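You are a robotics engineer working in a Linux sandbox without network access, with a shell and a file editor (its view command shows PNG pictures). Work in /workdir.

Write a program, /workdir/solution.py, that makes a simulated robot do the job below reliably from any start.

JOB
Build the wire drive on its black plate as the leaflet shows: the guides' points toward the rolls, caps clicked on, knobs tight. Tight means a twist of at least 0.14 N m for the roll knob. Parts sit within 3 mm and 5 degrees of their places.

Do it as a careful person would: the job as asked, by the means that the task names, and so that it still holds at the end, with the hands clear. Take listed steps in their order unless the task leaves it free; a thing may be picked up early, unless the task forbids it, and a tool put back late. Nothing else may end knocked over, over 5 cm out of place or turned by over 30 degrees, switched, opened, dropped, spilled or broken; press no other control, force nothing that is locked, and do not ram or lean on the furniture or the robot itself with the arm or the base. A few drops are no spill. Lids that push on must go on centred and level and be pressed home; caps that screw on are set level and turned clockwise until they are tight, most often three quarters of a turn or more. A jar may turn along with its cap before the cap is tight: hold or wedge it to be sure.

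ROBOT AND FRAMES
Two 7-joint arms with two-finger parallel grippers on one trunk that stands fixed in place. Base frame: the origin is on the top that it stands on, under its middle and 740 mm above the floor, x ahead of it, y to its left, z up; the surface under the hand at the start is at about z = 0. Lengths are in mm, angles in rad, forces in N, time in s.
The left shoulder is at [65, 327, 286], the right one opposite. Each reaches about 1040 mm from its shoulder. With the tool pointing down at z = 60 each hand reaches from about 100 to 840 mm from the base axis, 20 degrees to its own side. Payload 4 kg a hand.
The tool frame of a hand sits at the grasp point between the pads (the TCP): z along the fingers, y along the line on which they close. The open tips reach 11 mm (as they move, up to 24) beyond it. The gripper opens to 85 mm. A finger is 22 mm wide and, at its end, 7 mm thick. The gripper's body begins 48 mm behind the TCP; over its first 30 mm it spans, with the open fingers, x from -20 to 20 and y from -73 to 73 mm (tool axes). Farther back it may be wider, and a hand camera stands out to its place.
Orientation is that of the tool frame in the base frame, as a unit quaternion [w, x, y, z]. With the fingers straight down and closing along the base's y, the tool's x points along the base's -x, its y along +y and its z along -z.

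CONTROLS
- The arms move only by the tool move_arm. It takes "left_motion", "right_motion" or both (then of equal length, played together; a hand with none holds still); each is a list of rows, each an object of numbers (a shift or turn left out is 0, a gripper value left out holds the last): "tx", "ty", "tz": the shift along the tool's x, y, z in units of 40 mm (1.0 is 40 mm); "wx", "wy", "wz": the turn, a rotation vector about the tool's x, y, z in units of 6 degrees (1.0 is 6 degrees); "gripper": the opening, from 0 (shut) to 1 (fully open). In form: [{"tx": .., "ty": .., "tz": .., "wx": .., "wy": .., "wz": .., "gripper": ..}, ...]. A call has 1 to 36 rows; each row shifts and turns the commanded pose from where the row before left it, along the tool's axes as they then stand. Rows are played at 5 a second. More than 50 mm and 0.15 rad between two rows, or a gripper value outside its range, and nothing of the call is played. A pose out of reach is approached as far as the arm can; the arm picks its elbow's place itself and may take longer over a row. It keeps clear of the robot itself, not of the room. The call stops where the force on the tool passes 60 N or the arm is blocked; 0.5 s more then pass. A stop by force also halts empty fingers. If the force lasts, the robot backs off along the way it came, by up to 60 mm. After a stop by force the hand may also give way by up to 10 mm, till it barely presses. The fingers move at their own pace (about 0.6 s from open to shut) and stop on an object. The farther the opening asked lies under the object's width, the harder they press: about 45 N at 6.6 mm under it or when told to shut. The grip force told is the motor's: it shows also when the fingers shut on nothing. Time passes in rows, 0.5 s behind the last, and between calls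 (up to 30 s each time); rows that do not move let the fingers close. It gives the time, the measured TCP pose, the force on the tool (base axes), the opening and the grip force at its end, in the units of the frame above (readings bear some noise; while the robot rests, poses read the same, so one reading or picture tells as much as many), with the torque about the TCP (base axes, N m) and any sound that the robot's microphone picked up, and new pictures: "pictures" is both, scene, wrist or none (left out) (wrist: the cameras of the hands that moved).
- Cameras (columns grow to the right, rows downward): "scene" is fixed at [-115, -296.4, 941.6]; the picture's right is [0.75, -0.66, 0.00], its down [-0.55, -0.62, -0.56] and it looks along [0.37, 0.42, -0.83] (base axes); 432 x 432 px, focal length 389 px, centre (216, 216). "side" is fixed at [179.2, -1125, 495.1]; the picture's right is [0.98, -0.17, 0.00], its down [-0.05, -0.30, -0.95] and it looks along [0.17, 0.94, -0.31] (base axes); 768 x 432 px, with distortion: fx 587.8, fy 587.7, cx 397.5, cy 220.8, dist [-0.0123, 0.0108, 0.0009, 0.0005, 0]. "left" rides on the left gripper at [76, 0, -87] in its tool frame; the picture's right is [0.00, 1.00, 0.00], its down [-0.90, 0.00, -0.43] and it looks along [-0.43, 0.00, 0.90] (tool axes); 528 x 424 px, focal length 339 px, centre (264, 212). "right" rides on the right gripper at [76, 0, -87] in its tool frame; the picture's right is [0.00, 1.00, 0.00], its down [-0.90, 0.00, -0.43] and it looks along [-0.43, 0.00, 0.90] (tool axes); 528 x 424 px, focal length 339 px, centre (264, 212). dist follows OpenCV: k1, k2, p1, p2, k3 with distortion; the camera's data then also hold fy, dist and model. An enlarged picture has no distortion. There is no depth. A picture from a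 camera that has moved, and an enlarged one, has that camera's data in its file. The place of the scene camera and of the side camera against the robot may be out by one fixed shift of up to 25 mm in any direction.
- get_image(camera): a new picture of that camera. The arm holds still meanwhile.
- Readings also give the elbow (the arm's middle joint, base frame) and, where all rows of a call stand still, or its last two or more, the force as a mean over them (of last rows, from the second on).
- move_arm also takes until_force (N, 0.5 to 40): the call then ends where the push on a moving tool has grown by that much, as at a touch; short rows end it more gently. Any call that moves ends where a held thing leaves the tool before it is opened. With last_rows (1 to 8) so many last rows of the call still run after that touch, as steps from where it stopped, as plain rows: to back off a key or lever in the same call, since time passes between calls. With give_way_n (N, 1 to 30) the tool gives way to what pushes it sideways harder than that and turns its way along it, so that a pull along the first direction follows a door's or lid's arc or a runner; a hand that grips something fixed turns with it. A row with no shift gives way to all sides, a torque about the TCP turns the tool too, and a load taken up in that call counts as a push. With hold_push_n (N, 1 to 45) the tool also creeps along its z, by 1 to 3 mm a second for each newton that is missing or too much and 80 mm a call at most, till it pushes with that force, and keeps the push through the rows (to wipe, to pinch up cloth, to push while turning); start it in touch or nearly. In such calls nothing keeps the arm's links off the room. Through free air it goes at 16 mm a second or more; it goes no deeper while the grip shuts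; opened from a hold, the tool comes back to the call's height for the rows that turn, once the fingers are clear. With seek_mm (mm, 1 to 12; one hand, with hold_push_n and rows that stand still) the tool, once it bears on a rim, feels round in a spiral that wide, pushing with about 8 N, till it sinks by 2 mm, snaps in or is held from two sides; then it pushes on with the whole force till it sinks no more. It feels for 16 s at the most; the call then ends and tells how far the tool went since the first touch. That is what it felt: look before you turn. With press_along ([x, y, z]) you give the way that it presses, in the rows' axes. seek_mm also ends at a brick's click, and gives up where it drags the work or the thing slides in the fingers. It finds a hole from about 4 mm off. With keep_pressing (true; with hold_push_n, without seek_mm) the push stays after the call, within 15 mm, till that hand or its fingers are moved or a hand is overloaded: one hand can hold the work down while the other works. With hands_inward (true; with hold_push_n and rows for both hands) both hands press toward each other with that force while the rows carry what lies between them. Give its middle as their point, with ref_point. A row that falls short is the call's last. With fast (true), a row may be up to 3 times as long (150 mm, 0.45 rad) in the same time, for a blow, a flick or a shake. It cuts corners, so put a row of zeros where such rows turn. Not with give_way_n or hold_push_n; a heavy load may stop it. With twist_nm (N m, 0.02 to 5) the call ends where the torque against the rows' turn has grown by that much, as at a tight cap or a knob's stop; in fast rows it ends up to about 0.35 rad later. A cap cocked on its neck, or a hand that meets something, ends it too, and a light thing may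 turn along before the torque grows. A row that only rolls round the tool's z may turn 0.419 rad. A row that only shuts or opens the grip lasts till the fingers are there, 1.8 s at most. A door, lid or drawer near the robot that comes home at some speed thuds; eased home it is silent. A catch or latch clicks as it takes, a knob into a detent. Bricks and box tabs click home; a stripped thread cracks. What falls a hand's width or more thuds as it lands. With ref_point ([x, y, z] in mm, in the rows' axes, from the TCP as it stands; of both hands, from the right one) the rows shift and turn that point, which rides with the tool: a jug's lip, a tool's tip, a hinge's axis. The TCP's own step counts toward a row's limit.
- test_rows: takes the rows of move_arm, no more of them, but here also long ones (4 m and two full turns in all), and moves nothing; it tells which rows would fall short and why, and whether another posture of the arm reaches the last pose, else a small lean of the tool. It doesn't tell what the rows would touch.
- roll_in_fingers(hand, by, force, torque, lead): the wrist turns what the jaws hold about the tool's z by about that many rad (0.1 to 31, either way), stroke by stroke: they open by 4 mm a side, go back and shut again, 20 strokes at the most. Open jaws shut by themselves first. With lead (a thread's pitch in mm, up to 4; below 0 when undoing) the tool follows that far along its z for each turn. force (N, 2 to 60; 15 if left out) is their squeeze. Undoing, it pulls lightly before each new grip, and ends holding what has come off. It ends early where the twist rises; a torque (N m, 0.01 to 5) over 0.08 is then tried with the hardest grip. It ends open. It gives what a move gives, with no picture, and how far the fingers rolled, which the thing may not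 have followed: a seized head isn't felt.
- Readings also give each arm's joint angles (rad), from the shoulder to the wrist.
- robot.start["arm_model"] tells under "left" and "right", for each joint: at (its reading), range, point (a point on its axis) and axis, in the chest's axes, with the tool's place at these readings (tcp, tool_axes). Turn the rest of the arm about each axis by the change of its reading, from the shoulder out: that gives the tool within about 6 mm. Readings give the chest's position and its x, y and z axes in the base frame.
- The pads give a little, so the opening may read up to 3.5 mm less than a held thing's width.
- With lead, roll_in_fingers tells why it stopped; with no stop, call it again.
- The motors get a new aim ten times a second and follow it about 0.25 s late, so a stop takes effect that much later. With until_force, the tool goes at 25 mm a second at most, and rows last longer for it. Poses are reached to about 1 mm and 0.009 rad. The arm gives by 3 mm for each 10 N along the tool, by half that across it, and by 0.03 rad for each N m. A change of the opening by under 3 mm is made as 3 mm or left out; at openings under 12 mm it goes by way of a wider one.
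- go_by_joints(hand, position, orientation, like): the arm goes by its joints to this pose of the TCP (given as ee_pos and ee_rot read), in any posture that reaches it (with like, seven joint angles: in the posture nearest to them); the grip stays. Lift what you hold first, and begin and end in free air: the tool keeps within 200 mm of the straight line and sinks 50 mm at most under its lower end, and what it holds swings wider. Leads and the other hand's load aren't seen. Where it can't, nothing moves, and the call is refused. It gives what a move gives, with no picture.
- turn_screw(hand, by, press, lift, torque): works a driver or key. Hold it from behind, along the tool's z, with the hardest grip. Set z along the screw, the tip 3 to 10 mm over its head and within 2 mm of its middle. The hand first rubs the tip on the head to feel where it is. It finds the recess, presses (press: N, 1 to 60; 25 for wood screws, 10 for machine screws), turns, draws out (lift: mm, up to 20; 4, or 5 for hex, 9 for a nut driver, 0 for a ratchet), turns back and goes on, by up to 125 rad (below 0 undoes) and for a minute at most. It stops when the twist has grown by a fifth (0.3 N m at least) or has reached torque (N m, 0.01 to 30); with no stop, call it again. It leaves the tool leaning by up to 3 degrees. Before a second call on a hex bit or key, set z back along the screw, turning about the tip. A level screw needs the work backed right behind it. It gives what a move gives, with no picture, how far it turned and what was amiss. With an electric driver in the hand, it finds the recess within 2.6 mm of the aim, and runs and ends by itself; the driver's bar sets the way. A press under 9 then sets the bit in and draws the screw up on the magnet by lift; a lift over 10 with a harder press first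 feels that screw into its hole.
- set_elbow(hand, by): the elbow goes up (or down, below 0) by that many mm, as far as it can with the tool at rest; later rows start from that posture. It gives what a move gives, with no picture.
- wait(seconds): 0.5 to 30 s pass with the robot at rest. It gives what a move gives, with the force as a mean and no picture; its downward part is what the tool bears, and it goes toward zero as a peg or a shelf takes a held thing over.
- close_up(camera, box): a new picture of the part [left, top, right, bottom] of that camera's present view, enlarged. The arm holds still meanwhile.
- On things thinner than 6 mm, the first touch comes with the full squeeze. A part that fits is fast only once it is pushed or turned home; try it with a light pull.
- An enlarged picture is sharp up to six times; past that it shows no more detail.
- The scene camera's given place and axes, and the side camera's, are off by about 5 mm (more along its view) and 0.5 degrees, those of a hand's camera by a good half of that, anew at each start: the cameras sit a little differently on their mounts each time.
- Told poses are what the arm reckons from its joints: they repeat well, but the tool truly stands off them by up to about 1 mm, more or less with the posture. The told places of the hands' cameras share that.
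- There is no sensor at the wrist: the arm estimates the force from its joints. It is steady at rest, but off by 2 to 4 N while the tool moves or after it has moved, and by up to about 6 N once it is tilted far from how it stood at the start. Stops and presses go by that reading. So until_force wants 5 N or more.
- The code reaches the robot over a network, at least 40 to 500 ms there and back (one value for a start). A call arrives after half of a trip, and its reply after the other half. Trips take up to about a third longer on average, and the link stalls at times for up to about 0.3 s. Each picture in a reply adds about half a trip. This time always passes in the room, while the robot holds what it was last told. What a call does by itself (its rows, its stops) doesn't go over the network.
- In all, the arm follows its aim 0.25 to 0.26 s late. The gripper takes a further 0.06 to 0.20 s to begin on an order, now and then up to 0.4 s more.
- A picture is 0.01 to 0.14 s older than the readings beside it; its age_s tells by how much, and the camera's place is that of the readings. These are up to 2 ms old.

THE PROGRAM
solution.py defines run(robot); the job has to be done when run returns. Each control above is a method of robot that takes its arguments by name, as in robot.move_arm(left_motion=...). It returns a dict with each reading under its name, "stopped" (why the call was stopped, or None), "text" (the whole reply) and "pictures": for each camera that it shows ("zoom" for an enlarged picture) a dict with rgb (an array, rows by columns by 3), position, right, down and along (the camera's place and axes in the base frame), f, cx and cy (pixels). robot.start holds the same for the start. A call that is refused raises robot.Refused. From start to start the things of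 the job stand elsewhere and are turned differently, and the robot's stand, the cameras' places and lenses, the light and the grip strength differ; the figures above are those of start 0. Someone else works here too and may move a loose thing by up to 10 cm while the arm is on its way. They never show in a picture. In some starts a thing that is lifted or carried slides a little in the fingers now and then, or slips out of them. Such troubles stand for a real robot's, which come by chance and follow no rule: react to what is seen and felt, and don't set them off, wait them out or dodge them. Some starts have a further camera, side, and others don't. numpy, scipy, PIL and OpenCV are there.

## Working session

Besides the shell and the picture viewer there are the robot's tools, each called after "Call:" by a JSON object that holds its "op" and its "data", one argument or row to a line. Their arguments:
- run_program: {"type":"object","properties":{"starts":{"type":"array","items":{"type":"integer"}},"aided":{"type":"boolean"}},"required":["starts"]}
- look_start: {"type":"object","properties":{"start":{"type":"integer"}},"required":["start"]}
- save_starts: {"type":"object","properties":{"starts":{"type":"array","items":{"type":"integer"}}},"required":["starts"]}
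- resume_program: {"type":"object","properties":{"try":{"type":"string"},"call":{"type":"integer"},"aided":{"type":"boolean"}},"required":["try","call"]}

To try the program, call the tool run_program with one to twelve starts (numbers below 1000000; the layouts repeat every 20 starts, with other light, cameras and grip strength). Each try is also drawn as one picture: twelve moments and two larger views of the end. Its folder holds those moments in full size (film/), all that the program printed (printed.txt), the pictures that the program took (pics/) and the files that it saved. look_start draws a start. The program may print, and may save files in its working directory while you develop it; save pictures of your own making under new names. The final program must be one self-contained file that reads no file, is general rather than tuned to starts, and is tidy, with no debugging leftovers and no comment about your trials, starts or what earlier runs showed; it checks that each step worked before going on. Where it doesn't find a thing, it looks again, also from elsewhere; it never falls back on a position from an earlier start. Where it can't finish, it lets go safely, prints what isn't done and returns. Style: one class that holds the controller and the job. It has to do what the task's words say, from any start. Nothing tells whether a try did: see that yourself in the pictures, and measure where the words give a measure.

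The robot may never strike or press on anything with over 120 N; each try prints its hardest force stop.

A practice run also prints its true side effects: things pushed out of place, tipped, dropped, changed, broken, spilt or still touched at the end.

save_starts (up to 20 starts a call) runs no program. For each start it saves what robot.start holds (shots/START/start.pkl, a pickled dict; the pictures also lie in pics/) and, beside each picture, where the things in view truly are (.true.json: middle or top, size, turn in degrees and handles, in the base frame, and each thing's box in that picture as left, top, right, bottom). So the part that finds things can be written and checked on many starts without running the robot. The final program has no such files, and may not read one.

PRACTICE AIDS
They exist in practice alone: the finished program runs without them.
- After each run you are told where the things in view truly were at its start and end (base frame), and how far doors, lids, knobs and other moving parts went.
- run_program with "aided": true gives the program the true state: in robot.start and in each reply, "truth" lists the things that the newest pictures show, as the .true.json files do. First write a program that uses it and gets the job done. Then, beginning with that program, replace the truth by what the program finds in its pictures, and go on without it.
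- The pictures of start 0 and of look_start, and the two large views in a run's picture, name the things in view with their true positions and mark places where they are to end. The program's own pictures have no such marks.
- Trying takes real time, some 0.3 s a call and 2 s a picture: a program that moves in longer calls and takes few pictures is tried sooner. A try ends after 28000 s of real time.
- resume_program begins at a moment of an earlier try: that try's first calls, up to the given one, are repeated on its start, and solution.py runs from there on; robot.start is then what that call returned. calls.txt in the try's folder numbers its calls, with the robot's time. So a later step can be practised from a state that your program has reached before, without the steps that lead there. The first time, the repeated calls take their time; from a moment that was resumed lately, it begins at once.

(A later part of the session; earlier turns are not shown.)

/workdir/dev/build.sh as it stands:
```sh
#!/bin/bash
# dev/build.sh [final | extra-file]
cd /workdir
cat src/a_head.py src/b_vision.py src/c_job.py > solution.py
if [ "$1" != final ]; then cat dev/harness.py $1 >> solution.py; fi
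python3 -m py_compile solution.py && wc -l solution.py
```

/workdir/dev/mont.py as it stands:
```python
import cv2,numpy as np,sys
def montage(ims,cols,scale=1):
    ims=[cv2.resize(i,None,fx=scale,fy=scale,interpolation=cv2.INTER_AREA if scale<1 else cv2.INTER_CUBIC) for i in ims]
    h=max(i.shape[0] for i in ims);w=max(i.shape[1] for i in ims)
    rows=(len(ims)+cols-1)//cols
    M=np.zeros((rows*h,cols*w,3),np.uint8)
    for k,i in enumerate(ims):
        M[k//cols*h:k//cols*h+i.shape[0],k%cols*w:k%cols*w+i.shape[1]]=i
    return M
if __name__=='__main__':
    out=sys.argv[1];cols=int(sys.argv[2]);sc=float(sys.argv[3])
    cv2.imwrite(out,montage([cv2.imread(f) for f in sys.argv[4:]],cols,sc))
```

```bash
cd /workdir && sed -n 330,640p src/c_job.py; cat dev/harness.py; cat dev/x_paths.py
```

```text
        alike = [name for name in KINDS if KINDS[name].colour == KINDS[part.name].colour]
        share, name, pose = max(((share, name, pose) for name in alike
                                 for pose, share in [measure_standing(close, name, part.spot)]), key=lambda r: r[0])
        rest = STANDING
        if name in GUIDES and share < 0.85:
            pose, share, rest = max((pose, share, rest), measure_fallen(close, name, part.spot), key=lambda r: r[1])
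        self.loose = [other for other in self.loose if np.linalg.norm(other.spot - part.spot) > 28]
        if share < 0.62:
            self.duds.append(part.spot)
            return False
        part.name, part.votes, part.error = name, Counter({name: 10}), 0.5
        part.spot, part.yaw, part.rest = pose[:3] * [1, 1, 0], pose[3], rest
        self.loose.append(part)
        return True

    def best_grip(self, name):
        """The best grip on a part of this kind, or else on one that may have been mistaken for another."""
        named = [part for part in self.loose if part.name == name]
        alike = [part for part in self.loose if part.yaw is None and KINDS[part.name].colour == KINDS[name].colour]
        return best_of(map(self.grip_on, named)) or best_of(map(self.grip_on, alike))

    def approach(self, grip):
        """Brings the open hand over the part."""
        self.use(grip.hand)
        if abs(self.opening() - grip.opening) > 3:
            self.set_opening(grip.opening)
        if not self.travel(raised(grip.pose, HOVER)):
            self.barred.append(grip)
            raise RuntimeError(f"the {grip.hand} hand can't get to the {grip.part.name} that way")

    def pick(self, name, grip):
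        """Takes a part of this kind from the table."""
        self.approach(grip)
        if not self.inspect(grip.part) or grip.part.name != name:
            raise RuntimeError(f"the {name} isn't where it was seen")
        self.grasp(grip.part)

    def grasp(self, part):
        """Grips a part that has been measured, and lifts it."""
        grip = self.grip_on(part, SIDES if part.rest.tilt else [self.hand])
        if grip is None:
            raise RuntimeError(f"the {self.hand} hand has no room round the {part.name}")
        self.approach(grip)
        self.forget(part)
        self.glide(raised(grip.pose, 30))
        if not self.glide(grip.pose, until_force=12):
            self.barred.append(grip)
        else:
            self.set_opening(0)
            if -3.5 < self.opening() - grip.width < 2:
                (at, axes), (tilt, twist) = self.tool(), attitude(part, grip.pose.yaw)
                foot = (on_axis(part, 0) - at) @ axes * [1, 0, 1]
                self.hold = Hold(part.name, foot, self.pose().lean - tilt, twist, self.opening())
        if not self.hold:
            self.set_opening(grip.opening)
        self.glide(raised(grip.pose, HOVER))
        if not self.hold:
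            raise RuntimeError(f"the fingers missed the {part.name}")
        self.check_hold()

    def look_round(self):
        """Looks over the table round the hand, from as high as it comes on the spot."""
        at = self.pose().at
        poses = [self.view_pose(at * [1, 1, 0], 340, yaw, 25) for yaw in yaws_for(self.hand, at, 30)]
        poses = [pose for pose in poses if ease(self.hand, pose) > 20 and self.room([pose], self.opening()) > 25]
        if poses and self.travel(min(poses, key=lambda pose: abs(pose.yaw - self.pose().yaw))):
            self.look()

    def search(self, name):
        """Looks over the table again until a part of this kind can be gripped."""
        for _ in range(2):
            for spots, hand in itertools.product(SCANS, sorted(SIDES, key=lambda hand: hand != self.hand)):
                for x, y, yaw in spots:
                    self.use(hand)
                    self.scan(x, SIDES[hand] * y, SIDES[hand] * yaw)
                    if grip := self.best_grip(name):
                        return grip
            self.duds, self.barred = [], []
        return None

    # ---- carrying

    def check_hold(self):
        if abs(self.opening() - self.hold.width) > 4:
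            name = self.hold.name
            self.release()
            raise RuntimeError(f"the {name} slipped out of the fingers")

    def carry(self, goal):
        arrived = self.travel(goal)
        self.check_hold()
        if not arrived:
            raise RuntimeError(f"the hand can't get there with the {self.hold.name}")

    def measure_hold(self, view):
        """Finds where the part sits in the fingers now; tells whether it showed clearly."""
        hold, (at, axes), upright = self.hold, self.tool(), tool_axes(0, 0)
        radius, height = KINDS[hold.name].body[-1]
        middle = hold.foot + 0.6 * height * tool_axes(0, hold.lean)[2]
        span = 2 * radius + 24 + height * abs(np.sin(np.radians(hold.lean)))
        close = reframed(self.zoom(view, at + axes @ middle, span), at, axes @ upright)
        pose, share = measure_held(close, hold.name, np.r_[upright @ hold.foot, hold.twist, 0, -hold.lean])
        if share > 0.5:
            self.hold = hold._replace(foot=upright @ pose[:3], lean=-pose[5], twist=pose[3])
        return share > 0.5

    def release(self):
        self.set_opening(self.hold.width + 8)
        self.hold = None

    def free_spot(self):
        """The nearest pose that stands the held part where an upright hand can take it again."""
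        hold, now = self.hold, self.pose()
        spots = np.array([(x, y, 0.0) for x in range(140, 540, 20) for y in range(-480, 500, 20)])
        spots = spots[self.distances(spots + 5 * UP) > KINDS[hold.name].reach + 28]
        for spot in sorted(spots, key=lambda spot: np.linalg.norm(spot - now.at)):
            if 290 < np.linalg.norm((spot - SHOULDER[self.hand])[:2]) < 600 and self.distances(spot[None] + 100 * UP) > 75:
                for yaw in sorted(yaws_for(self.hand, spot, 30), key=lambda yaw: abs(yaw - now.yaw)):
                    pose = carry_pose(hold, spot, yaw)
                    if ease(self.hand, pose) > 25 and self.room([pose, raised(pose, HOVER)], hold.width + 8) > 8:
                        return spot, pose
        raise RuntimeError(f"there is no free spot for the {hold.name}")

    def put_down(self):
        """Stands the held part on the table."""
        spot, pose = self.free_spot()
        self.carry(raised(pose, HOVER))
        self.measure_hold(self.look())
        spot, pose = self.free_spot()
        self.carry(raised(pose, HOVER))
        self.glide(raised(pose, 25))
        self.glide(raised(pose, -14), until_force=6)
        name = self.hold.name
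        self.release()
        self.loose.append(new_part(name, spot, 3.0))
        self.glide(raised(pose, HOVER))

    # ---- fitting

    def seats(self, place):
        """The hand's poses that have the held part home in its place, the best one first."""
        foot, period = placed(self.plate, place[2:5]), KINDS[place.kind].period
        first = self.plate[3] + (place.facing - self.hold.twist if period else 0)
        options = []
        for yaw in yaws_for(self.hand, foot, period or 15, first):
            pose = carry_pose(self.hold, foot, yaw)
            slack = min(ease(self.hand, pose), ease(self.hand, raised(pose, HOVER)))
            room = self.room([raised(pose, z) for z in (0, 10, 25)], self.hold.width + 8)
            if slack > 0 and room > 0:
                options.append((min(room, 5) + min(slack, 80) / 20 - abs(yaw - self.pose().yaw) / 150, pose))
        return [pose for _, pose in sorted(options, key=lambda option: -option[0])]

    def locate_plate(self, view):
        """The plate's frame as this very view has it."""
        state, share = fit_edges([view], plate_edges, self.plate, [1, 1, 0, 0.3], (2, 1.2, 0.9), 0.2)
        return state[:4] if share > 0.35 else self.plate

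    def line_up(self, place):
        """Brings the held part over its place and looks at both; gives the hand's pose for home."""
        seats = self.seats(place)
        if not seats:
            raise RuntimeError(f"the hand can't reach the place of the {place.name}")
        self.carry(raised(seats[0], 58 - place.z))
        view = self.look()
        if not self.measure_hold(view) or abs(self.hold.lean) > UPRIGHT:
            raise RuntimeError(f"the {place.kind} sits askew in the fingers")
        plate, yaw = self.locate_plate(view), seats[0].yaw
        if KINDS[place.kind].period:
            yaw += wrapped(plate[3] + place.facing - self.hold.twist - yaw, KINDS[place.kind].period)
        return carry_pose(self.hold, placed(plate, place[2:5]), yaw)

    def push_home(self, home, place):
        """Lowers the part gently, helps it where it sticks and presses it down; tells whether it went in."""
        entry, down = place.entry - place.z, home.at[2] + 4 + (THREAD if place.kind == "knob" else 0)
        for gap in (8, 3):
            self.glide(raised(home, entry + gap))
        self.check_hold()
        self.sounds = ""
        self.creep(home, entry + 3, -1)
        if self.pose().at[2] > down:
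            self.play([{"tz": 0}] * 4, hold_push_n=8, seek_mm=2.5)
        if self.pose().at[2] > down:
            self.rock()
        if self.pose().at[2] < down:
            self.play([{"tz": 0}] * 8, hold_push_n={"cap": 18, "knob": 6}.get(place.kind, 12))
        self.check_hold()
        return self.pose().at[2] < down

    def rock(self):
        """Rocks the part to and fro about its middle under a light push, which frees it where it has wedged."""
        middle = self.hold.foot + KINDS[self.hold.name].body[-1][1] / 2 * tool_axes(0, self.hold.lean)[2]
        rows = [{"wy": 0.2 * way} for way in [1] * 6 + [-1] * 12 + [1] * 6 + [0] * 3]
        self.play(rows, hold_push_n=8, ref_point=middle.tolist())

    def click_on(self):
        """Presses the cap harder if it hasn't clicked yet; tells whether it is fast, by ear or by a light pull."""
        if "snap" not in self.sounds:
            self.play([{"tz": 0}] * 8, hold_push_n=36)
        return "snap" in self.sounds or not self.creep(self.pose(), 0, 6)

    def roll(self, way):
        """Turns the knob one way until that ends by itself; gives the turns made, or 0 if there was no end."""
        turns = 0.0
        for _ in range(6):
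            self.reading = self.robot.roll_in_fingers(hand=self.hand, by=25 * way, torque=TIGHT, lead=PITCH * way)
            turns += abs(self.reading.get("fingers rolled", 0)) / (2 * np.pi)
            if self.reading["stopped"]:
                return turns
        return 0.0

    def screw_down(self):
        """Tells whether the knob came tight at the end of its thread; if not, it is taken off again."""
        if self.roll(1) * PITCH > 0.75 * THREAD:
            return True
        self.roll(-1)
        return False

    def confirm(self, place):
        """Tells whether the part is seen home in its place, from where the hand is or else from another side."""
        foot, (radius, height) = placed(self.plate, place[2:5]), KINDS[place.kind].body[-1]
        others = [Pose(foot + 100 * UP, self.pose().yaw + turn, 0.0) for turn in (70, -70, 140, -140)]
        for pose in [None] + [pose for pose in others if ease(self.hand, pose) > 0][:2]:
            if pose is None or self.travel(pose):
                close = self.zoom(self.look(), foot + 0.6 * height * UP, 2 * radius + 30)
                seen, share = measure_at_home(close, place.kind, foot, self.plate[3] + place.facing)
                if share > 0.6 and np.linalg.norm(seen[:3] - foot) < 2.5:
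                    return True
        return False

    def fit(self, place):
        """Puts the held part into its place."""
        home = self.line_up(place)
        fasten = {"cap": self.click_on, "knob": self.screw_down}.get(place.kind)
        self.unsettled = place
        went_in = self.push_home(home, place) and (fasten is None or fasten())
        if went_in:
            self.release()
        self.glide(self.pose()._replace(at=home.at + (62 - place.z) * UP))
        if not went_in:
            self.check_hold()
            raise RuntimeError(f"the {place.kind} doesn't go in")
        if fasten is None and not self.confirm(place):
            raise RuntimeError(f"the {place.kind} doesn't sit as it should")
        self.built.append(place)
        self.unsettled = None

    def clear(self, place):
        """Feels for a part that was left on this place, and puts it back on the table."""
        part = new_part(place.kind, placed(self.plate, place[2:5]), 3.0, self.plate[3] + place.facing)
        for _ in range(3):
            with suppress(RuntimeError):
                self.grasp(part)
            if self.hold:
                self.put_down()
                return

    def recover(self):
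        """Clears up after a step that failed: the part goes back on the table, or is looked for."""
        place, self.unsettled = self.unsettled, None
        self.glide(lifted(self.hand, self.pose(), 165))
        if self.hold:
            self.put_down()
        else:
            self.look_round()
        if place:
            self.clear(place)

    def install(self, place):
        """Fetches and fits one part, starting over where something goes wrong; tells whether it is in."""
        for _ in range(10):
            try:
                if not self.hold:
                    grip = self.best_grip(place.kind) or self.search(place.kind)
                    if grip is None:
                        print(f"No {place.kind} is to be seen within reach.")
                        return False
                    self.pick(place.kind, grip)
                if abs(self.hold.lean) > UPRIGHT:
                    self.put_down()
                else:
                    self.fit(place)
                    return True
            except (RuntimeError, self.robot.Refused) as trouble:
                print(f"Starting over with the {place.name}: {trouble}.")
                with suppress(RuntimeError, self.robot.Refused):
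                    self.recover()
        return False

    def build(self):
        try:
            self.survey()
            for place in PLACES:
                if not self.install(place):
                    break
        except (RuntimeError, self.robot.Refused) as trouble:
            print(f"Stopped: {trouble}.")
        if self.hold:
            self.glide(raised(self.pose(), -self.pose().at[2]), until_force=6)
            self.release()
        if len(self.built) < len(PLACES):
            print("Not fitted:", ", ".join(place.name for place in PLACES if place not in self.built))
        self.park()


def run(robot):
    WireDriveBuilder(robot).build()


# ---- DEV HARNESS
import pickle as _pk, time as _tm, traceback as _tb, os as _os
np.set_printoptions(suppress=True, precision=2, linewidth=200)
_LOG = []; _REC = []; _FITS = []; _ST = dict(depth=0, n=0, t=0.0)
def _log(*a): _LOG.append(f"{_ST['n']:4d} {_ST['t']:6.1f} " + '  ' * _ST['depth'] + ' '.join(_fmt(x) for x in a))
def _fmt(x):
    if isinstance(x, Place): return x.name
    if isinstance(x, Pose): return f"P({x.at[0]:.1f},{x.at[1]:.1f},{x.at[2]:.1f},y{x.yaw:.1f},l{x.lean:.1f})"
    if isinstance(x, Grip): return f'G({x.merit:.1f},{_fmt(x.part)},{x.hand},{_fmt(x.pose)},{x.width},{x.opening})'
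    if isinstance(x, Hold): return f"H({x.name},{x.foot},l{x.lean:.1f},t{x.twist:.1f},w{x.width})"
    if isinstance(x, SimpleNamespace): return 'view' if hasattr(x, 'rgb') else f"<{x.name} {x.spot[:2].round(1)}{' T%.0f/%.0f' % x.rest[:2] if x.rest.tilt else ''}>"
    if isinstance(x, (float, np.floating)): return f"{x:.2f}"
    if isinstance(x, (list, tuple)): return '[' + ' '.join(_fmt(y) for y in x[:20]) + ']'
    return str(x)
class _Spy:
    def __init__(s, r): s._r = r; s.start = r.start; s.Refused = r.Refused; _REC.append(('start', {}, _pack(r.start)))
    def __getattr__(s, name):
        def call(**kw):
            try: rep = getattr(s._r, name)(**kw)
            except s.Refused as e:
                _REC.append((name, kw, str(e))); _log('REFUSED', name, e); raise
            _ST['n'] += 1; _ST['t'] = rep.get('t', _ST['t']); _REC.append((name, kw, _pack(rep)))
            h = kw.get('hand') or kw.get('camera') or ('left' if 'left_motion' in kw else 'right')
            if h + '_ee_pos' in rep:
                o = {k: v for k, v in kw.items() if not k.endswith('motion') and k != 'hand'}
                rows = kw.get(h + '_motion', [])
                extra = {k: v for k, v in rep.items() if not k.startswith(('left_', 'right_', 'chest', 'left joints', 'right joints', 'stopped in')) and k not in ('text', 't', 'pictures', 'truth') and v is not None}
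                _log('>', name[:4], h[0], len(rows), '' if name == 'go_by_joints' else o or '', str(rep[h + '_ee_pos']).replace(',', ''), 'F', str(rep[h + '_wrist_force']).replace(',', ''), 'w', str(rep[h + '_width']), 'j', ' '.join(f'{x:.1f}' for x in rep[h + '_joint angles']), {k: (v[:70] if isinstance(v, str) else v) for k, v in extra.items()} or '')
                if name == 'roll_in_fingers' or 'seek_mm' in kw: _log('  TEXT', [l for l in rep['text'].split('\n') if not l.startswith(('left_', 'right_', 'chest', 'left joints', 'right joints'))])
            elif name == 'test_rows': _log('> test', rep['text'][:200])
            else: _log('>', name)
            return rep
        return call
def _pack(rep):
    rep = dict(rep)
    rep['pictures'] = {k: {**p, 'rgb': cv2.imencode('.png', p['rgb'], [cv2.IMWRITE_PNG_COMPRESSION, 1])[1]} for k, p in (rep.get('pictures') or {}).items()}
    return rep
def _wrap(name, after=None):
    f = getattr(WireDriveBuilder, name)
    def g(self, *a, **k):
        _log(name.upper(), *a); _ST['depth'] += 1
        try:
            r = f(self, *a, **k)
            if after: _log('=', after(self, r))
            return r
        except RuntimeError as e:
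            _log('!!', e); raise
        finally: _ST['depth'] -= 1
    setattr(WireDriveBuilder, name, g)
for _n, _a in dict(survey=lambda s, r: [s.plate, s.leaflet, s.loose], calibrate=lambda s, r: [s.plate, s.mount[s.hand][:3], s.mount[s.hand][3:] * 1000],
                   pick=lambda s, r: s.hold, inspect=lambda s, r: r, rock=None, clear=None, click_on=lambda s, r: [r, s.sounds], roll=lambda s, r: r, search=lambda s, r: s.loose, travel=None, look_round=None,
                   measure_hold=lambda s, r: s.hold, locate_plate=lambda s, r: r - s.plate, fit=None, push_home=lambda s, r: r, line_up=lambda s, r: r, screw_down=None, put_down=None,
                   install=None, recover=None, confirm=lambda s, r: r, right_part=None, turn_over=None, forget=None).items():
    if hasattr(WireDriveBuilder, _n): _wrap(_n, _a)
_fit_edges = fit_edges
def fit_edges(views, model, guess, spread, reaches, blur):
    state, share = _fit_edges(views, model, guess, spread, reaches, blur)
    name = model.args[0] if hasattr(model, 'args') else 'plate'
    _log('fit_edges', name, state[:6], 'd', state[:len(guess)][:6] - np.array(guess)[:6], 'share', share)
    _FITS.append(dict(n=_ST['n'], name=name, views=views, state=state, share=share, guess=guess, spread=spread))
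    return state, share
def run(robot):
    t0 = _tm.process_time()
    try:
        b = WireDriveBuilder(_Spy(robot)); globals()['_B'] = b
        exec(globals().get('_MAIN', 'b.build()'))
    except Exception:
        _LOG.append(_tb.format_exc()); print(_tb.format_exc()[-600:])
    if not globals().get('_REPLAY'):
        open('log.txt', 'w').write('\n'.join(_LOG) + '\n'); _pk.dump(_REC, open('rec.pkl', 'wb'))
    print('calls', _ST['n'], 't', _ST['t'], 'cpu', round(_tm.process_time() - t0), 'troubles', [l.split('!!')[1] for l in _LOG if '!!' in l][:8])
def _paths(b):
    C = WireDriveBuilder; done = set(); rng = np.random.default_rng(int(b.robot.start['right_ee_pos'][0] * 10))
    push, click, roll, play = C.push_home, C.click_on, C.roll, C.play
    def push2(s, home, place):
        if place.name in ('drive gear', 'front left gear', 'left plain roll', 'inlet guide', "drive gear's cap", 'right knob') and place.name not in done:
            done.add(place.name); off = rng.normal(0, 1.5, 3) * [1, 1, 0]
            _log('SABOTAGE let go', place.name, off)
            s.glide(raised(home._replace(at=home.at + off), place.entry - place.z + 3)); s.set_opening(s.hold.width + 8)
        return push(s, home, place)
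    def play2(s, rows, **o):
        if o.get('hold_push_n') == 18 and 'weak' not in done:
            done.add('weak'); o['hold_push_n'] = 3; _log('SABOTAGE weak')
        play(s, rows, **o)
        if s.unsettled and s.unsettled.name == 'right cap': s.sounds = ''
    def roll2(s, way):
        if 'early' not in done:
            done.add('early'); _log('SABOTAGE early')
            s.reading = s.robot.roll_in_fingers(hand=s.hand, by=10, torque=TIGHT, lead=PITCH); return 1.6
        return roll(s, way)
    C.push_home, C.play, C.roll = push2, play2, roll2
    b.build()
_MAIN = '_paths(b)'
```

```bash
cd /workdir && grep -n "INSTALL\|SABOT\|!!\|CLEAR" runs/023_start7/log.txt | head -70; ls runs/023_start7 runs/023_start7/film
```

```text
66:  51   94.4 INSTALL drive gear
99:  64  112.5     SABOTAGE let go drive gear [ 1.75 -1.29  0.  ]
106:  69  119.0       !! the drive gear slipped out of the fingers
107:  69  119.0     !! the drive gear slipped out of the fingers
114:  72  122.4     CLEAR drive gear
180: 104  168.7 INSTALL front left gear
212: 115  182.1     SABOTAGE let go front left gear [ 1.23 -0.67 -0.  ]
219: 120  188.8       !! the roll gear slipped out of the fingers
220: 120  188.8     !! the roll gear slipped out of the fingers
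227: 123  192.3     CLEAR front left gear
294: 155  238.2 INSTALL front right gear
343: 178  283.1 INSTALL back left gear
391: 200  332.2 INSTALL back right gear
469: 236  389.7 INSTALL left plain roll
501: 248  406.8     SABOTAGE let go left plain roll [-0.27  1.45 -0.  ]
508: 253  413.4       !! the plain roll slipped out of the fingers
509: 253  413.4     !! the plain roll slipped out of the fingers
516: 256  416.8     CLEAR left plain roll
585: 289  464.4 INSTALL right plain roll
631: 309  492.8 INSTALL left grooved roll
677: 329  522.6 INSTALL right grooved roll
723: 349  554.6 INSTALL inlet guide
755: 361  570.0     SABOTAGE let go inlet guide [-1.39 -2.37  0.  ]
762: 366  576.4       !! the inlet guide slipped out of the fingers
763: 366  576.4     !! the inlet guide slipped out of the fingers
770: 369  579.8     CLEAR inlet guide
836: 401  622.5 INSTALL middle guide
911: 436  672.1 INSTALL outlet guide
956: 456  701.1 INSTALL left cap
992: 471  726.3       SABOTAGE weak
1000: 475  733.6 INSTALL right cap
1047: 498  777.9 INSTALL drive gear's cap
1078: 509  792.0     SABOTAGE let go drive gear's cap [ 3.9  -0.19  0.  ]
1085: 514  798.3       !! the cap slipped out of the fingers
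1086: 514  798.3     !! the cap slipped out of the fingers
1093: 517  801.8     CLEAR drive gear's cap
runs/023_start7:
calls.txt
film
film.png
log.txt
pics
printed.txt
rec.pkl
solution.py

runs/023_start7/film:
00_0s.png
01_39s.png
02_81s.png
03_119s.png
04_172s.png
05_248s.png
06_356s.png
07_488s.png
08_679s.png
09_798s.png
10_943s.png
11_1086s.png
```

```bash
cd /workdir && awk '/INSTALL middle guide/,/INSTALL outlet guide/' runs/023_start7/log.txt | cut -c1-260
```

```text
 401  622.5 INSTALL middle guide
 401  622.5   PICK middle guide G(24.6,<middle guide [183.4 348. ]>,right,P(183.4,348.0,51.0,y-120.0,l0.0),12,22)
 401  622.5     TRAVEL P(183.4,348.0,121.0,y-120.0,l0.0)
 402  625.8       > move r 10  [183.6 348.4 121.4] F [0.6 -0.6 1.2] w 24.8 j 1.4 1.1 0.1 0.6 -0.1 1.4 -0.3 
 402  625.8     INSPECT <middle guide [183.4 348. ]>
 403  625.8       > get_image
 404  625.8       > close_up
 404  625.8       fit_edges middle guide [183.21 348.2   -0.    90.05   0.     0.  ] d [ 0.37  0.24 -0.    0.05  0.    0.  ] share 0.95
 404  625.8       = True
 404  625.8     TRAVEL P(184.3,348.2,122.7,y-179.9,l-12.0)
 405  629.5       > move r 11  [184.3 348.3 122.9] F [1.4 -0.7 0.9] w 24.8 j 1.3 1.2 0.1 0.4 -0.3 1.6 -1.3 
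 405  629.5     FORGET <middle guide [183.2 348.2]>
 406  630.9     > move r 4  [184.2 347.9 82.8] F [0.5 -0.6 0.4] w 24.8 j 1.3 1.2 0.1 0.5 -0.3 1.5 -1.2 
 407  633.2     > move r 3 {'until_force': 12} [184.6 348.3 52.6] F [-0.6 0.8 2.4] w 24.8 j 1.3 1.2 0.2 0.6 -0.4 1.4 -1.2 
 408  634.4     > move r 1  [184.6 348.4 52.6] F [-0.6 0.8 2.3] w 13.9 j 1.3 1.2 0.2 0.6 -0.4 1.4 -1.2 
 409  635.8     > move r 4  [184.4 347.6 123.6] F [-0.3 0.6 -0.4] w 13.9 j 1.3 1.2 0.2 0.5 -0.4 1.6 -1.2 
 409  635.8     = H(middle guide,[ 9.52 -0.   51.75],l-11.9,t270.0,w13.9)
 409  635.8   PUT_DOWN
 409  635.8     TRAVEL P(181.4,240.0,122.6,y-180.0,l-11.9)
 410  637.6       > move r 5  [181.3 240.2 122.2] F [0.7 0.4 0.2] w 13.9 j 1.3 0.9 0.2 1.2 -0.3 1.2 -1.1 
 411  637.6     > get_image
 411  637.6     MEASURE_HOLD view
 412  637.6       > close_up
 412  637.6       fit_edges middle guide [ -9.13   0.4  -51.7  270.     0.    11.97] d [0.39 0.4  0.05 0.   0.   0.04] share 0.86
 412  637.6       fit_edges middle guide [-11.36   0.5  -60.28 270.     0.    11.72] d [ 0.02 -0.1   0.28  0.    0.   -0.22] share 0.34
 412  637.6       = H(middle guide,[ 9.13  0.4  51.7 ],l-12.0,t270.0,w13.9)
 412  637.6     TRAVEL P(181.8,240.4,122.5,y-180.0,l-12.0)
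 413  639.5       > move r 3  [181.7 240.8 122.2] F [0.5 0.0 0.1] w 13.9 j 1.3 0.9 0.2 1.2 -0.3 1.2 -1.1 
 414  641.0     > move r 4  [181.1 240.1 77.4] F [-0.4 0.7 0.5] w 13.9 j 1.3 0.9 0.1 1.2 -0.3 1.1 -1.1 
 415  643.2     > move r 3 {'until_force': 6} [182.1 240.3 52.6] F [0.1 1.7 1.5] w 13.9 j 1.3 0.9 0.2 1.2 -0.4 1.1 -1.0 {'stopped': 'stopped in row 1 (right hand): the force on the tool changed by as muc'}
 416  644.2     > move r 1  [182.1 240.3 52.4] F [0.2 1.9 1.0] w 22.1 j 1.3 0.9 0.2 1.2 -0.4 1.1 -1.0 
 417  645.6     > move r 4  [181.9 241.0 122.8] F [1.0 0.5 -0.6] w 22.1 j 1.3 0.9 0.2 1.2 -0.3 1.2 -1.1 
 417  645.6   PICK middle guide G(28.7,<middle guide [180. 240.]>,right,P(180.0,240.0,51.0,y-180.0,l0.0),12,22)
 417  645.6     TRAVEL P(180.0,240.0,121.0,y-180.0,l0.0)
 418  647.1       > move r 4  [179.7 239.8 120.4] F [0.8 -0.2 0.1] w 22.1 j 1.5 0.8 0.3 1.3 -0.2 1.1 -1.2 
 418  647.1     INSPECT <middle guide [180. 240.]>
 419  647.1       > get_image
 420  647.1       > close_up
 420  647.1       fit_edges middle guide [179.74 240.18   0.01  91.24   0.     0.  ] d [ 0.34  0.18  0.01 -4.76  0.    0.  ] share 1.00
 420  647.1       = True
 420  647.1     TRAVEL P(179.7,240.2,121.0,y-178.8,l0.0)
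 421  649.0       > move r 3  [179.8 239.7 121.5] F [0.7 -0.1 0.0] w 22.1 j 1.5 0.8 0.3 1.3 -0.2 1.1 -1.2 
 421  649.0     FORGET <middle guide [179.7 240.2]>
 422  650.5     > move r 4  [180.1 240.0 80.7] F [-0.2 0.9 2.2] w 22.1 j 1.5 0.9 0.3 1.3 -0.2 1.0 -1.2 
 423  652.7     > move r 3 {'until_force': 12} [179.4 240.3 51.1] F [1.3 1.4 1.8] w 22.1 j 1.5 0.9 0.2 1.3 -0.2 1.0 -1.2 
 424  654.0     > move r 1  [179.5 240.4 51.1] F [1.5 1.1 1.6] w 14.4 j 1.5 0.9 0.2 1.3 -0.2 1.0 -1.2 
 425  655.4     > move r 4  [180.0 239.9 120.9] F [0.8 0.4 1.1] w 14.4 j 1.5 0.8 0.3 1.3 -0.2 1.1 -1.2 
 425  655.4     = H(middle guide,[ 0.23  0.   51.1 ],l0.0,t270.0,w14.4)
 425  655.4   FIT middle guide
 425  655.4     LINE_UP middle guide
 425  655.4       TRAVEL P(293.6,39.8,159.1,y-180.1,l0.0)
 426  658.4         > move r 12  [293.9 40.2 158.9] F [0.3 0.2 1.2] w 13.9 j 1.2 0.5 0.3 1.8 -0.2 0.9 -0.8 
 427  658.4       > get_image
 427  658.4       MEASURE_HOLD view
 428  658.4         > close_up
 428  658.4         fit_edges middle guide [ -0.05   0.4  -51.08 270.     0.     0.06] d [0.18 0.4  0.02 0.   0.   0.06] share 0.86
 428  658.4         fit_edges middle guide [ -0.24   0.49 -66.08 270.     0.    -0.22] d [-0.01 -0.11 -0.73  0.    0.   -0.22] share 0.44
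 428  658.4         = H(middle guide,[ 0.05  0.4  51.08],l-0.1,t270.0,w14.4)
 428  658.4       LOCATE_PLATE view
 428  658.4         fit_edges plate [276.13  39.62  50.   -90.1    0.     0.  ] d [ 0.35 -0.24  0.   -0.02] share 0.92
 428  658.4         = [ 0.35 -0.24  0.   -0.02]
 428  658.4       = P(294.1,40.0,101.1,y-180.1,l-0.1)
 428  658.4     PUSH_HOME P(294.1,40.0,101.1,y-180.1,l-0.1) middle guide
 429  660.3       > move r 3  [293.4 39.7 122.8] F [0.2 1.8 0.1] w 13.9 j 1.2 0.5 0.3 1.8 -0.2 0.8 -0.8 
 430  661.5       > move r 3  [294.4 40.5 118.3] F [1.0 0.2 0.2] w 13.9 j 1.2 0.5 0.3 1.8 -0.2 0.8 -0.8 
 431  667.0       > move r 24 {'until_force': 5} [293.9 40.0 100.9] F [0.2 0.7 1.9] w 13.9 j 1.2 0.6 0.3 1.8 -0.2 0.8 -0.8 
 432  669.2       > move r 8 {'hold_push_n': 12} [294.0 40.3 100.8] F [-1.2 -1.5 11.7] w 13.9 j 1.2 0.6 0.3 1.8 -0.2 0.8 -0.8 
 432  669.2       = True
 433  670.6     > move r 1  [293.9 40.1 100.7] F [0.4 0.3 1.1] w 22.8 j 1.2 0.6 0.3 1.8 -0.2 0.8 -0.8 
 434  672.1     > move r 4  [294.7 40.0 157.9] F [0.3 0.6 0.6] w 22.8 j 1.2 0.5 0.3 1.8 -0.2 0.9 -0.8 
 434  672.1     CONFIRM middle guide
 435  672.1       > get_image
 436  672.1       > close_up
 436  672.1       fit_edges middle guide [294.26  39.86  50.26 -89.52   0.     0.  ] d [-0.12  0.02  0.26  0.56  0.    0.  ] share 1.00
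 436  672.1       = True
 436  672.1 INSTALL outlet guide
```

```bash
cd /workdir && sed -n 1047,1160p runs/023_start7/log.txt | cut -c1-240
```

```text
 498  777.9 INSTALL drive gear's cap
 498  777.9   PICK cap G(28.6,<cap [ 226.4 -273. ]>,left,P(226.4,-273.0,27.3,y60.0,l0.0),27,37)
 498  777.9     TRAVEL P(226.4,-273.0,97.3,y60.0,l0.0)
 499  781.0       > move l 12  [227.0 -273.7 97.7] F [0.3 -0.1 -0.8] w 34.4 j 1.5 1.0 0.5 1.1 -0.4 1.2 1.0 
 499  781.0     INSPECT <cap [ 226.4 -273. ]>
 500  781.0       > get_image
 501  781.0       > close_up
 501  781.0       fit_edges cap [ 226.05 -271.96   -0.15    0.      0.      0.  ] d [ 0.03 -0.24 -0.15  0.    0.    0.  ] share 1.00
 501  781.0       = True
 501  781.0     TRAVEL P(226.1,-272.0,97.3,y60.0,l0.0)
 502  783.0       > move l 3  [225.5 -271.9 97.0] F [0.4 -0.2 -0.3] w 34.4 j 1.5 1.0 0.5 1.1 -0.4 1.2 1.0 
 502  783.0     FORGET <cap [ 226.1 -272. ]>
 503  784.3     > move l 3  [226.2 -271.5 56.7] F [0.0 -0.6 -0.3] w 34.4 j 1.5 1.0 0.4 1.1 -0.4 1.1 1.0 
 504  786.5     > move l 3 {'until_force': 12} [226.6 -271.9 27.6] F [0.3 -0.5 0.5] w 34.4 j 1.5 1.0 0.4 1.1 -0.4 1.1 1.1 
 505  787.5     > move l 1  [226.7 -272.0 27.7] F [0.4 -0.6 0.7] w 26.8 j 1.5 1.0 0.4 1.1 -0.4 1.1 1.1 
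 506  788.9     > move l 4  [226.0 -272.4 97.5] F [0.5 1.0 -0.3] w 26.8 j 1.5 1.0 0.5 1.1 -0.4 1.2 1.0 
 506  788.9     = H(cap,[ 0.24  0.   27.7 ],l0.1,t-60.0,w26.8)
 506  788.9   FIT drive gear's cap
 506  788.9     LINE_UP drive gear's cap
 506  788.9       TRAVEL P(242.1,40.2,135.7,y59.9,l0.1)
 507  792.0         > move l 12  [242.6 40.2 136.2] F [-0.2 0.3 0.0] w 26.8 j 1.4 0.4 0.5 2.1 -0.3 0.7 1.4 
 508  792.0       > get_image
 508  792.0       MEASURE_HOLD view
 509  792.0         > close_up
 509  792.0         fit_edges cap [ -0.15   0.07 -27.68 -60.     0.    -0.1 ] d [0.09 0.07 0.03 0.   0.   0.  ] share 1.00
 509  792.0         fit_edges cap [ -0.23   0.05 -27.59 -60.     0.    -0.03] d [0.01 0.05 1.61 0.   0.   0.07] share 1.00
 509  792.0         = H(cap,[ 0.15  0.07 27.68],l0.1,t-60.0,w26.8)
 509  792.0       LOCATE_PLATE view
 509  792.0         fit_edges plate [276.15  39.98  50.   -89.85   0.     0.  ] d [0.37 0.11 0.   0.22] share 0.84
 509  792.0         = [0.37 0.11 0.   0.22]
 509  792.0       = P(242.5,40.0,101.7,y59.9,l0.1)
 509  792.0     SABOTAGE let go drive gear's cap [ 3.9  -0.19  0.  ]
 510  793.8     > move l 3  [246.7 40.7 114.7] F [0.7 -0.2 -0.9] w 26.8 j 1.4 0.4 0.5 2.1 -0.3 0.7 1.4 
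 511  795.0     > move l 1  [246.5 40.6 114.7] F [0.3 -0.3 -0.7] w 35.5 j 1.4 0.4 0.5 2.1 -0.3 0.7 1.4 
 511  795.0     PUSH_HOME P(242.5,40.0,101.7,y59.9,l0.1) drive gear's cap
 512  796.2       > move l 3  [242.5 39.2 118.0] F [-0.1 -0.5 -0.7] w 35.5 j 1.4 0.4 0.5 2.1 -0.3 0.7 1.4 
 513  797.5       > move l 3  [242.5 40.2 113.6] F [0.2 -0.4 -0.3] w 35.5 j 1.4 0.4 0.5 2.1 -0.3 0.7 1.4 
 514  798.3       > move l 1  [242.5 40.2 113.8] F [0.2 -0.5 -0.3] w 35.5 j 1.4 0.4 0.5 2.1 -0.3 0.7 1.4 
 514  798.3       !! the cap slipped out of the fingers
 514  798.3     !! the cap slipped out of the fingers
 514  798.3   RECOVER
 515  799.7     > move l 4  [242.5 40.8 164.7] F [0.0 -0.9 -0.1] w 35.5 j 1.4 0.3 0.5 2.1 -0.2 0.8 1.3 
 515  799.7     LOOK_ROUND
 515  799.7       TRAVEL P(256.8,66.9,229.1,y60.0,l25.0)
 516  801.8         > move l 7  [257.2 66.7 229.5] F [-0.5 -1.1 -0.2] w 35.5 j 1.0 0.1 0.5 2.1 -0.6 1.0 2.0 
 517  801.8       > get_image
 517  801.8     CLEAR drive gear's cap
 517  801.8       TRAVEL P(242.0,39.9,171.3,y90.0,l0.0)
 518  804.3         > move l 8  [242.5 40.5 170.6] F [0.9 0.0 0.3] w 35.5 j 1.6 0.3 0.8 2.1 -0.3 0.9 0.9 
 518  804.3       FORGET <cap [242.   39.9]>
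 519  805.5       > move l 3  [241.9 39.5 132.1] F [0.3 0.1 0.1] w 35.5 j 1.5 0.4 0.7 2.1 -0.4 0.8 1.0 
 520  807.8       > move l 3 {'until_force': 12} [241.3 40.1 101.2] F [1.1 0.0 0.6] w 35.5 j 1.5 0.5 0.6 2.2 -0.4 0.7 1.0 
 521  809.0       > move l 1  [242.5 40.2 101.1] F [3.4 0.7 1.2] w 7.9 j 1.5 0.5 0.6 2.2 -0.4 0.7 1.0 
 522  810.2       > move l 1  [241.7 39.2 101.3] F [0.5 -0.3 1.1] w 36.8 j 1.5 0.5 0.6 2.2 -0.4 0.7 1.0 
 523  811.7       > move l 4  [241.8 40.6 171.1] F [0.8 -0.6 -1.0] w 36.8 j 1.6 0.3 0.8 2.1 -0.3 0.9 0.9 
 523  811.7       TRAVEL P(242.0,39.9,171.3,y90.0,l0.0)
 524  812.9         > move l 3  [241.9 40.5 171.0] F [0.6 -0.7 -1.1] w 36.8 j 1.6 0.3 0.8 2.1 -0.3 0.9 0.9 
 524  812.9       FORGET <cap [242.   39.9]>
 525  814.1       > move l 3  [242.1 39.6 131.5] F [1.2 -1.5 -0.2] w 36.8 j 1.6 0.4 0.7 2.1 -0.4 0.7 1.0 
 526  816.4       > move l 3 {'until_force': 12} [241.6 40.0 101.4] F [0.2 -1.2 -0.7] w 36.4 j 1.5 0.5 0.7 2.2 -0.5 0.7 1.0 
 527  817.6       > move l 1  [242.4 40.1 101.2] F [2.6 -0.5 0.8] w 7.9 j 1.5 0.5 0.7 2.2 -0.5 0.7 1.0 
 528  818.8       > move l 1  [241.6 40.2 101.2] F [0.8 -1.3 -0.7] w 36.4 j 1.5 0.5 0.7 2.2 -0.5 0.7 1.0 
 529  820.2       > move l 4  [242.7 40.1 171.2] F [0.5 -1.3 0.0] w 36.4 j 1.6 0.3 0.8 2.1 -0.3 0.9 0.9 
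 529  820.2       TRAVEL P(242.0,39.9,171.3,y90.0,l0.0)
 530  821.5         > move l 3  [242.2 39.1 171.3] F [0.1 -1.1 -0.3] w 36.8 j 1.6 0.3 0.8 2.1 -0.3 0.9 0.9 
 530  821.5       FORGET <cap [242.   39.9]>
 531  822.7       > move l 3  [241.9 40.3 131.5] F [0.4 0.0 0.0] w 36.8 j 1.5 0.4 0.7 2.1 -0.4 0.8 1.0 
 532  825.0       > move l 3 {'until_force': 12} [241.1 39.7 101.5] F [0.1 0.3 0.0] w 36.8 j 1.5 0.5 0.7 2.2 -0.5 0.7 1.1 
 533  826.2       > move l 1  [242.2 39.7 101.6] F [3.1 0.1 0.1] w 7.9 j 1.5 0.5 0.7 2.2 -0.5 0.7 1.1 
 534  827.2       > move l 1  [241.5 40.3 101.5] F [0.6 -0.1 0.3] w 36.4 j 1.5 0.5 0.7 2.2 -0.5 0.7 1.1 
 535  828.6       > move l 4  [241.9 39.6 171.2] F [0.6 -0.1 -0.4] w 36.8 j 1.6 0.3 0.8 2.1 -0.3 0.9 0.9 
 535  828.6   SEARCH cap
 536  830.7     > move l 7  [241.9 39.2 345.0] F [0.5 -0.3 -0.9] w 36.4 j 1.7 0.1 0.8 1.7 -0.1 1.4 0.6 
 537  838.4     > go_b l 0  [271.6 449.3 349.5] F [0.2 -1.3 -0.1] w 36.8 j -1.0 -0.4 0.0 2.1 -0.4 1.2 1.1 
 538  839.8     > move l 2  [271.6 449.1 349.3] F [1.1 -1.5 -0.7] w 85.2 j -1.0 -0.4 0.0 2.1 -0.4 1.2 1.1 
 539  839.8     > get_image
 540  842.5     > go_b l 0  [499.6 399.4 348.8] F [0.9 -0.7 0.1] w 85.2 j -0.7 0.2 -0.3 1.6 -0.4 1.2 1.3 
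 541  843.5     > move l 2  [499.2 400.0 349.1] F [1.0 -0.6 0.2] w 85.2 j -0.7 0.2 -0.3 1.6 -0.4 1.2 1.3 
 542  843.5     > get_image
 543  846.9     > go_b l 0  [399.0 28.6 348.9] F [0.1 0.0 -0.3] w 85.2 j 0.2 0.2 -0.3 1.6 -0.3 1.1 1.2 
 544  847.9     > move l 2  [399.2 28.8 349.2] F [0.3 0.1 0.0] w 85.2 j 0.2 0.2 -0.3 1.6 -0.3 1.1 1.2 
 545  847.9     > get_image
 546  850.2     > go_b l 0  [249.2 159.7 349.1] F [0.8 -0.6 -1.0] w 85.2 j 0.2 -0.3 -0.0 2.0 -0.5 1.3 1.5 
 547  851.2     > move l 2  [249.5 159.4 349.0] F [0.7 -0.6 -1.1] w 85.2 j 0.2 -0.3 -0.0 2.0 -0.5 1.3 1.5 
 548  851.2     > get_image
 549  855.2     > go_b l 0  [249.9 540.2 344.5] F [0.2 -0.4 -0.9] w 85.2 j -0.9 -0.1 -0.0 1.8 -0.0 1.4 0.8 
 550  857.1     > go_b r 0  [270.5 -450.9 349.1] F [-0.3 -0.8 0.5] w 34.8 j -1.0 -0.4 0.0 2.1 -0.4 1.2 1.1 
 551  858.7     > move r 2  [270.6 -450.8 349.0] F [-0.2 -0.7 0.4] w 85.2 j -1.0 -0.4 0.0 2.1 -0.4 1.2 1.1 
 552  858.7     > get_image
 553  861.6     > go_b r 0  [500.2 -401.3 348.8] F [0.0 0.0 0.3] w 85.2 j -0.7 0.2 -0.3 1.6 -0.4 1.2 1.3 
 554  862.6     > move r 2  [499.8 -401.5 348.9] F [0.0 -0.1 0.4] w 85.2 j -0.7 0.2 -0.3 1.6 -0.4 1.2 1.3 
 555  862.6     > get_image
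 556  865.9     > go_b r 0  [400.6 -29.8 349.0] F [1.4 0.8 0.0] w 85.2 j 0.2 0.2 -0.4 1.6 -0.3 1.1 1.2 
 557  867.0     > move r 2  [400.6 -29.8 348.9] F [1.3 0.8 -0.1] w 85.2 j 0.2 0.2 -0.4 1.6 -0.3 1.1 1.2 
 558  867.0     > get_image
 559  869.3     > go_b r 0  [250.6 -159.3 349.0] F [0.9 1.1 1.2] w 85.2 j 0.2 -0.3 -0.0 2.0 -0.4 1.3 1.5 
 560  870.3     > move r 2  [250.8 -159.2 348.9] F [1.0 1.1 1.2] w 85.2 j 0.2 -0.3 -0.0 2.0 -0.4 1.3 1.5 
 561  870.3     > get_image
 562  874.3     > go_b r 0  [249.9 -540.7 345.1] F [1.1 0.9 1.3] w 85.2 j -0.9 -0.1 -0.1 1.8 -0.0 1.4 0.9 
 563  879.3     > go_b l 0  [124.4 534.1 349.1] F [0.7 -0.8 0.2] w 85.2 j -1.7 -0.1 0.1 1.9 -0.3 1.6 2.3 
 564  880.3     > move l 2  [124.7 534.0 349.1] F [0.7 -0.9 0.2] w 85.2 j -1.7 -0.1 0.1 1.9 -0.3 1.6 2.3 
 565  880.3     > get_image
 566  883.7     > go_b l 0  [444.6 527.8 349.0] F [-0.5 -0.7 0.3] w 85.2 j -0.9 0.5 -0.3 1.3 -0.2 1.6 2.0 
 567  884.8     > move l 2  [444.3 528.1 349.1] F [-0.5 -0.7 0.3] w 85.2 j -0.9 0.5 -0.3 1.3 -0.2 1.6 2.0 
 568  884.8     > get_image
 569  894.4     > go_b l 0  [532.9 189.5 349.0] F [0.6 -0.6 0.4] w 85.2 j 0.6 0.2 0.1 1.6 0.3 1.1 -0.9 
 570  895.5     > move l 2  [533.0 189.5 348.9] F [0.6 -0.6 0.3] w 85.2 j 0.6 0.2 0.1 1.6 0.3 1.1 -0.9 
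 571  895.5     > get_image
 572  899.0     > go_b l 0  [308.4 180.9 349.4] F [0.5 0.4 0.0] w 85.2 j 0.7 -0.1 -0.3 1.9 0.4 1.4 -1.8 
 573  900.0     > move l 2  [308.6 180.8 349.3] F [0.5 0.4 0.0] w 85.2 j 0.7 -0.1 -0.3 1.9 0.4 1.4 -1.8 
 574  900.0     > get_image
 575  912.0     > go_b l 0  [144.4 114.8 349.1] F [0.2 0.1 -0.1] w 85.2 j 0.8 -0.1 0.1 1.9 -0.4 1.5 2.0 
 576  913.0     > move l 2  [144.4 114.9 349.1] F [0.3 0.1 -0.1] w 85.2 j 0.8 -0.1 0.1 1.9 -0.4 1.5 2.0 
 577  913.0     > get_image
```

View /workdir/runs/023_start7/film.png

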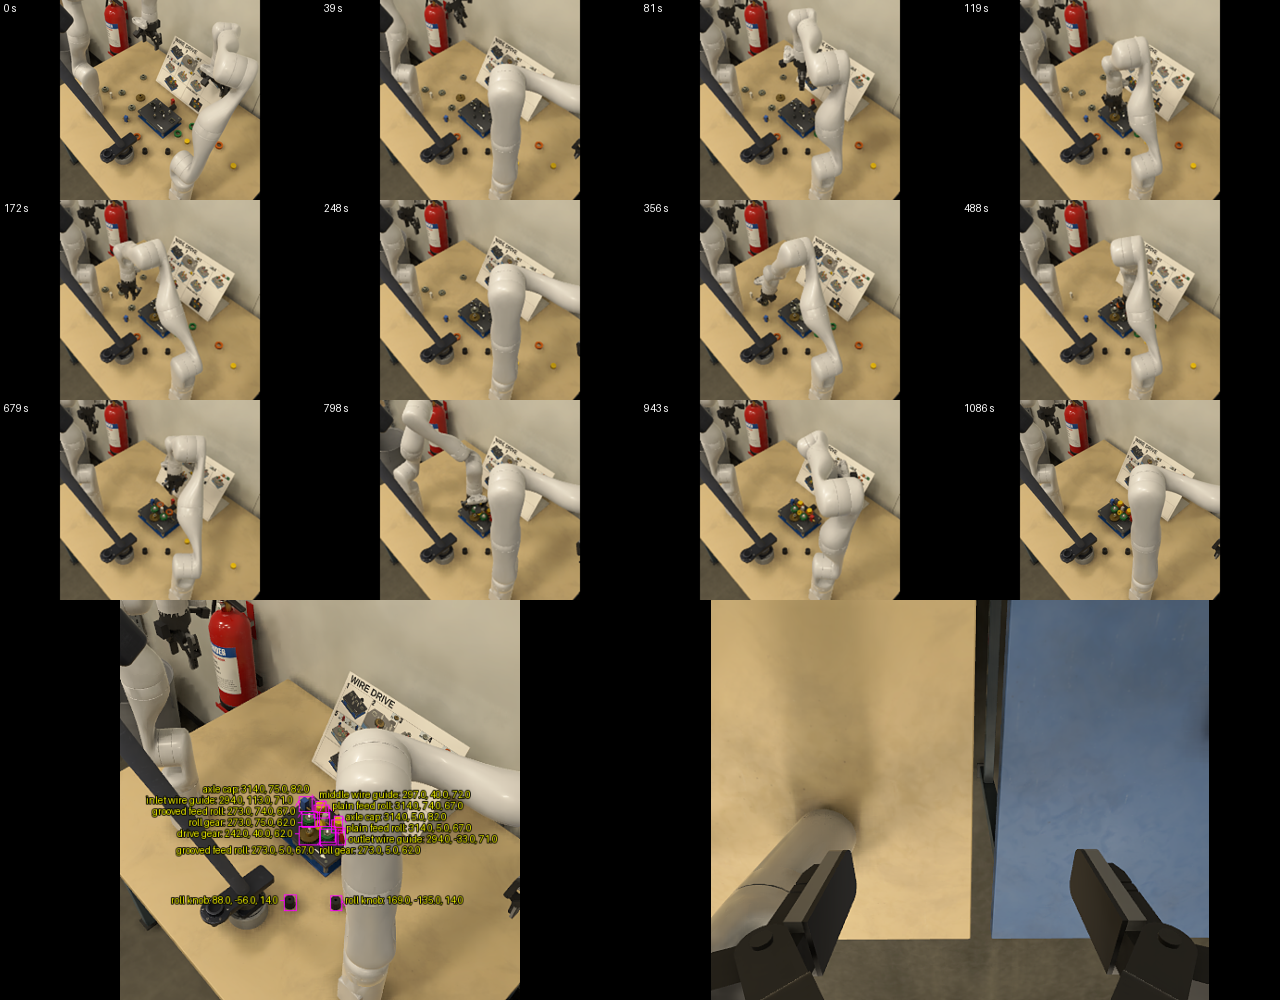

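```bash
cd /workdir && cat dev/show.py; python3 dev/show.py 023_start7 508 517 545 548 602 605
```

```text
"""show.py run n1 n2 ... : montage of the pictures of these calls"""
import sys,pickle,cv2,numpy as np; sys.path.insert(0,'/workdir/dev')
from mont import montage
R=pickle.load(open(f'/workdir/runs/{sys.argv[1]}/rec.pkl','rb')); R=[r for r in R if not isinstance(r[2],str)]
ims=[cv2.imdecode(p['rgb'],1)[...,::-1].copy() for n in sys.argv[2:] for p in R[int(n)][2]['pictures'].values()]
cv2.imwrite('/workdir/dev/m1.png',montage(ims,min(3,len(ims)),1 if len(ims)<3 else .8))
```

View /workdir/dev/m1.png

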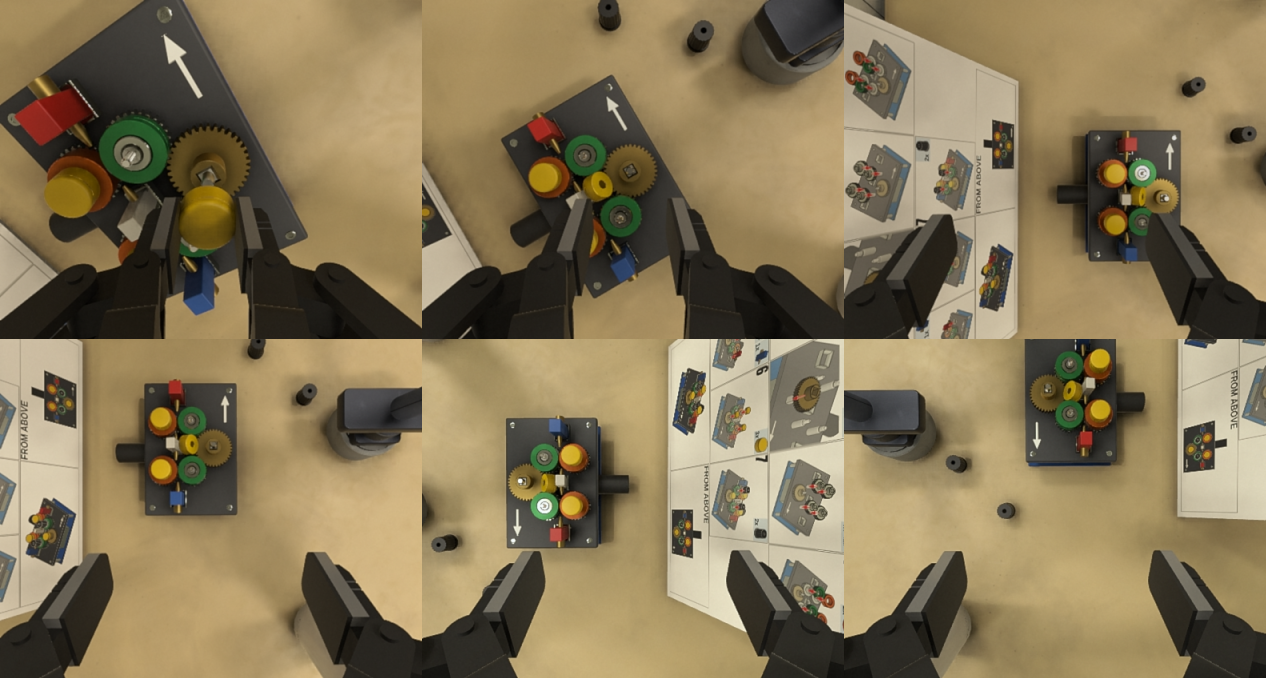

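```bash
cd /workdir && dev/build.sh && tail -3 solution.py
```

```text
1467 solution.py
    if not globals().get('_REPLAY'):
        open('log.txt', 'w').write('\n'.join(_LOG) + '\n'); _pk.dump(_REC, open('rec.pkl', 'wb'))
    print('calls', _ST['n'], 't', _ST['t'], 'cpu', round(_tm.process_time() - t0), 'troubles', [l.split('!!')[1] for l in _LOG if '!!' in l][:8])
```

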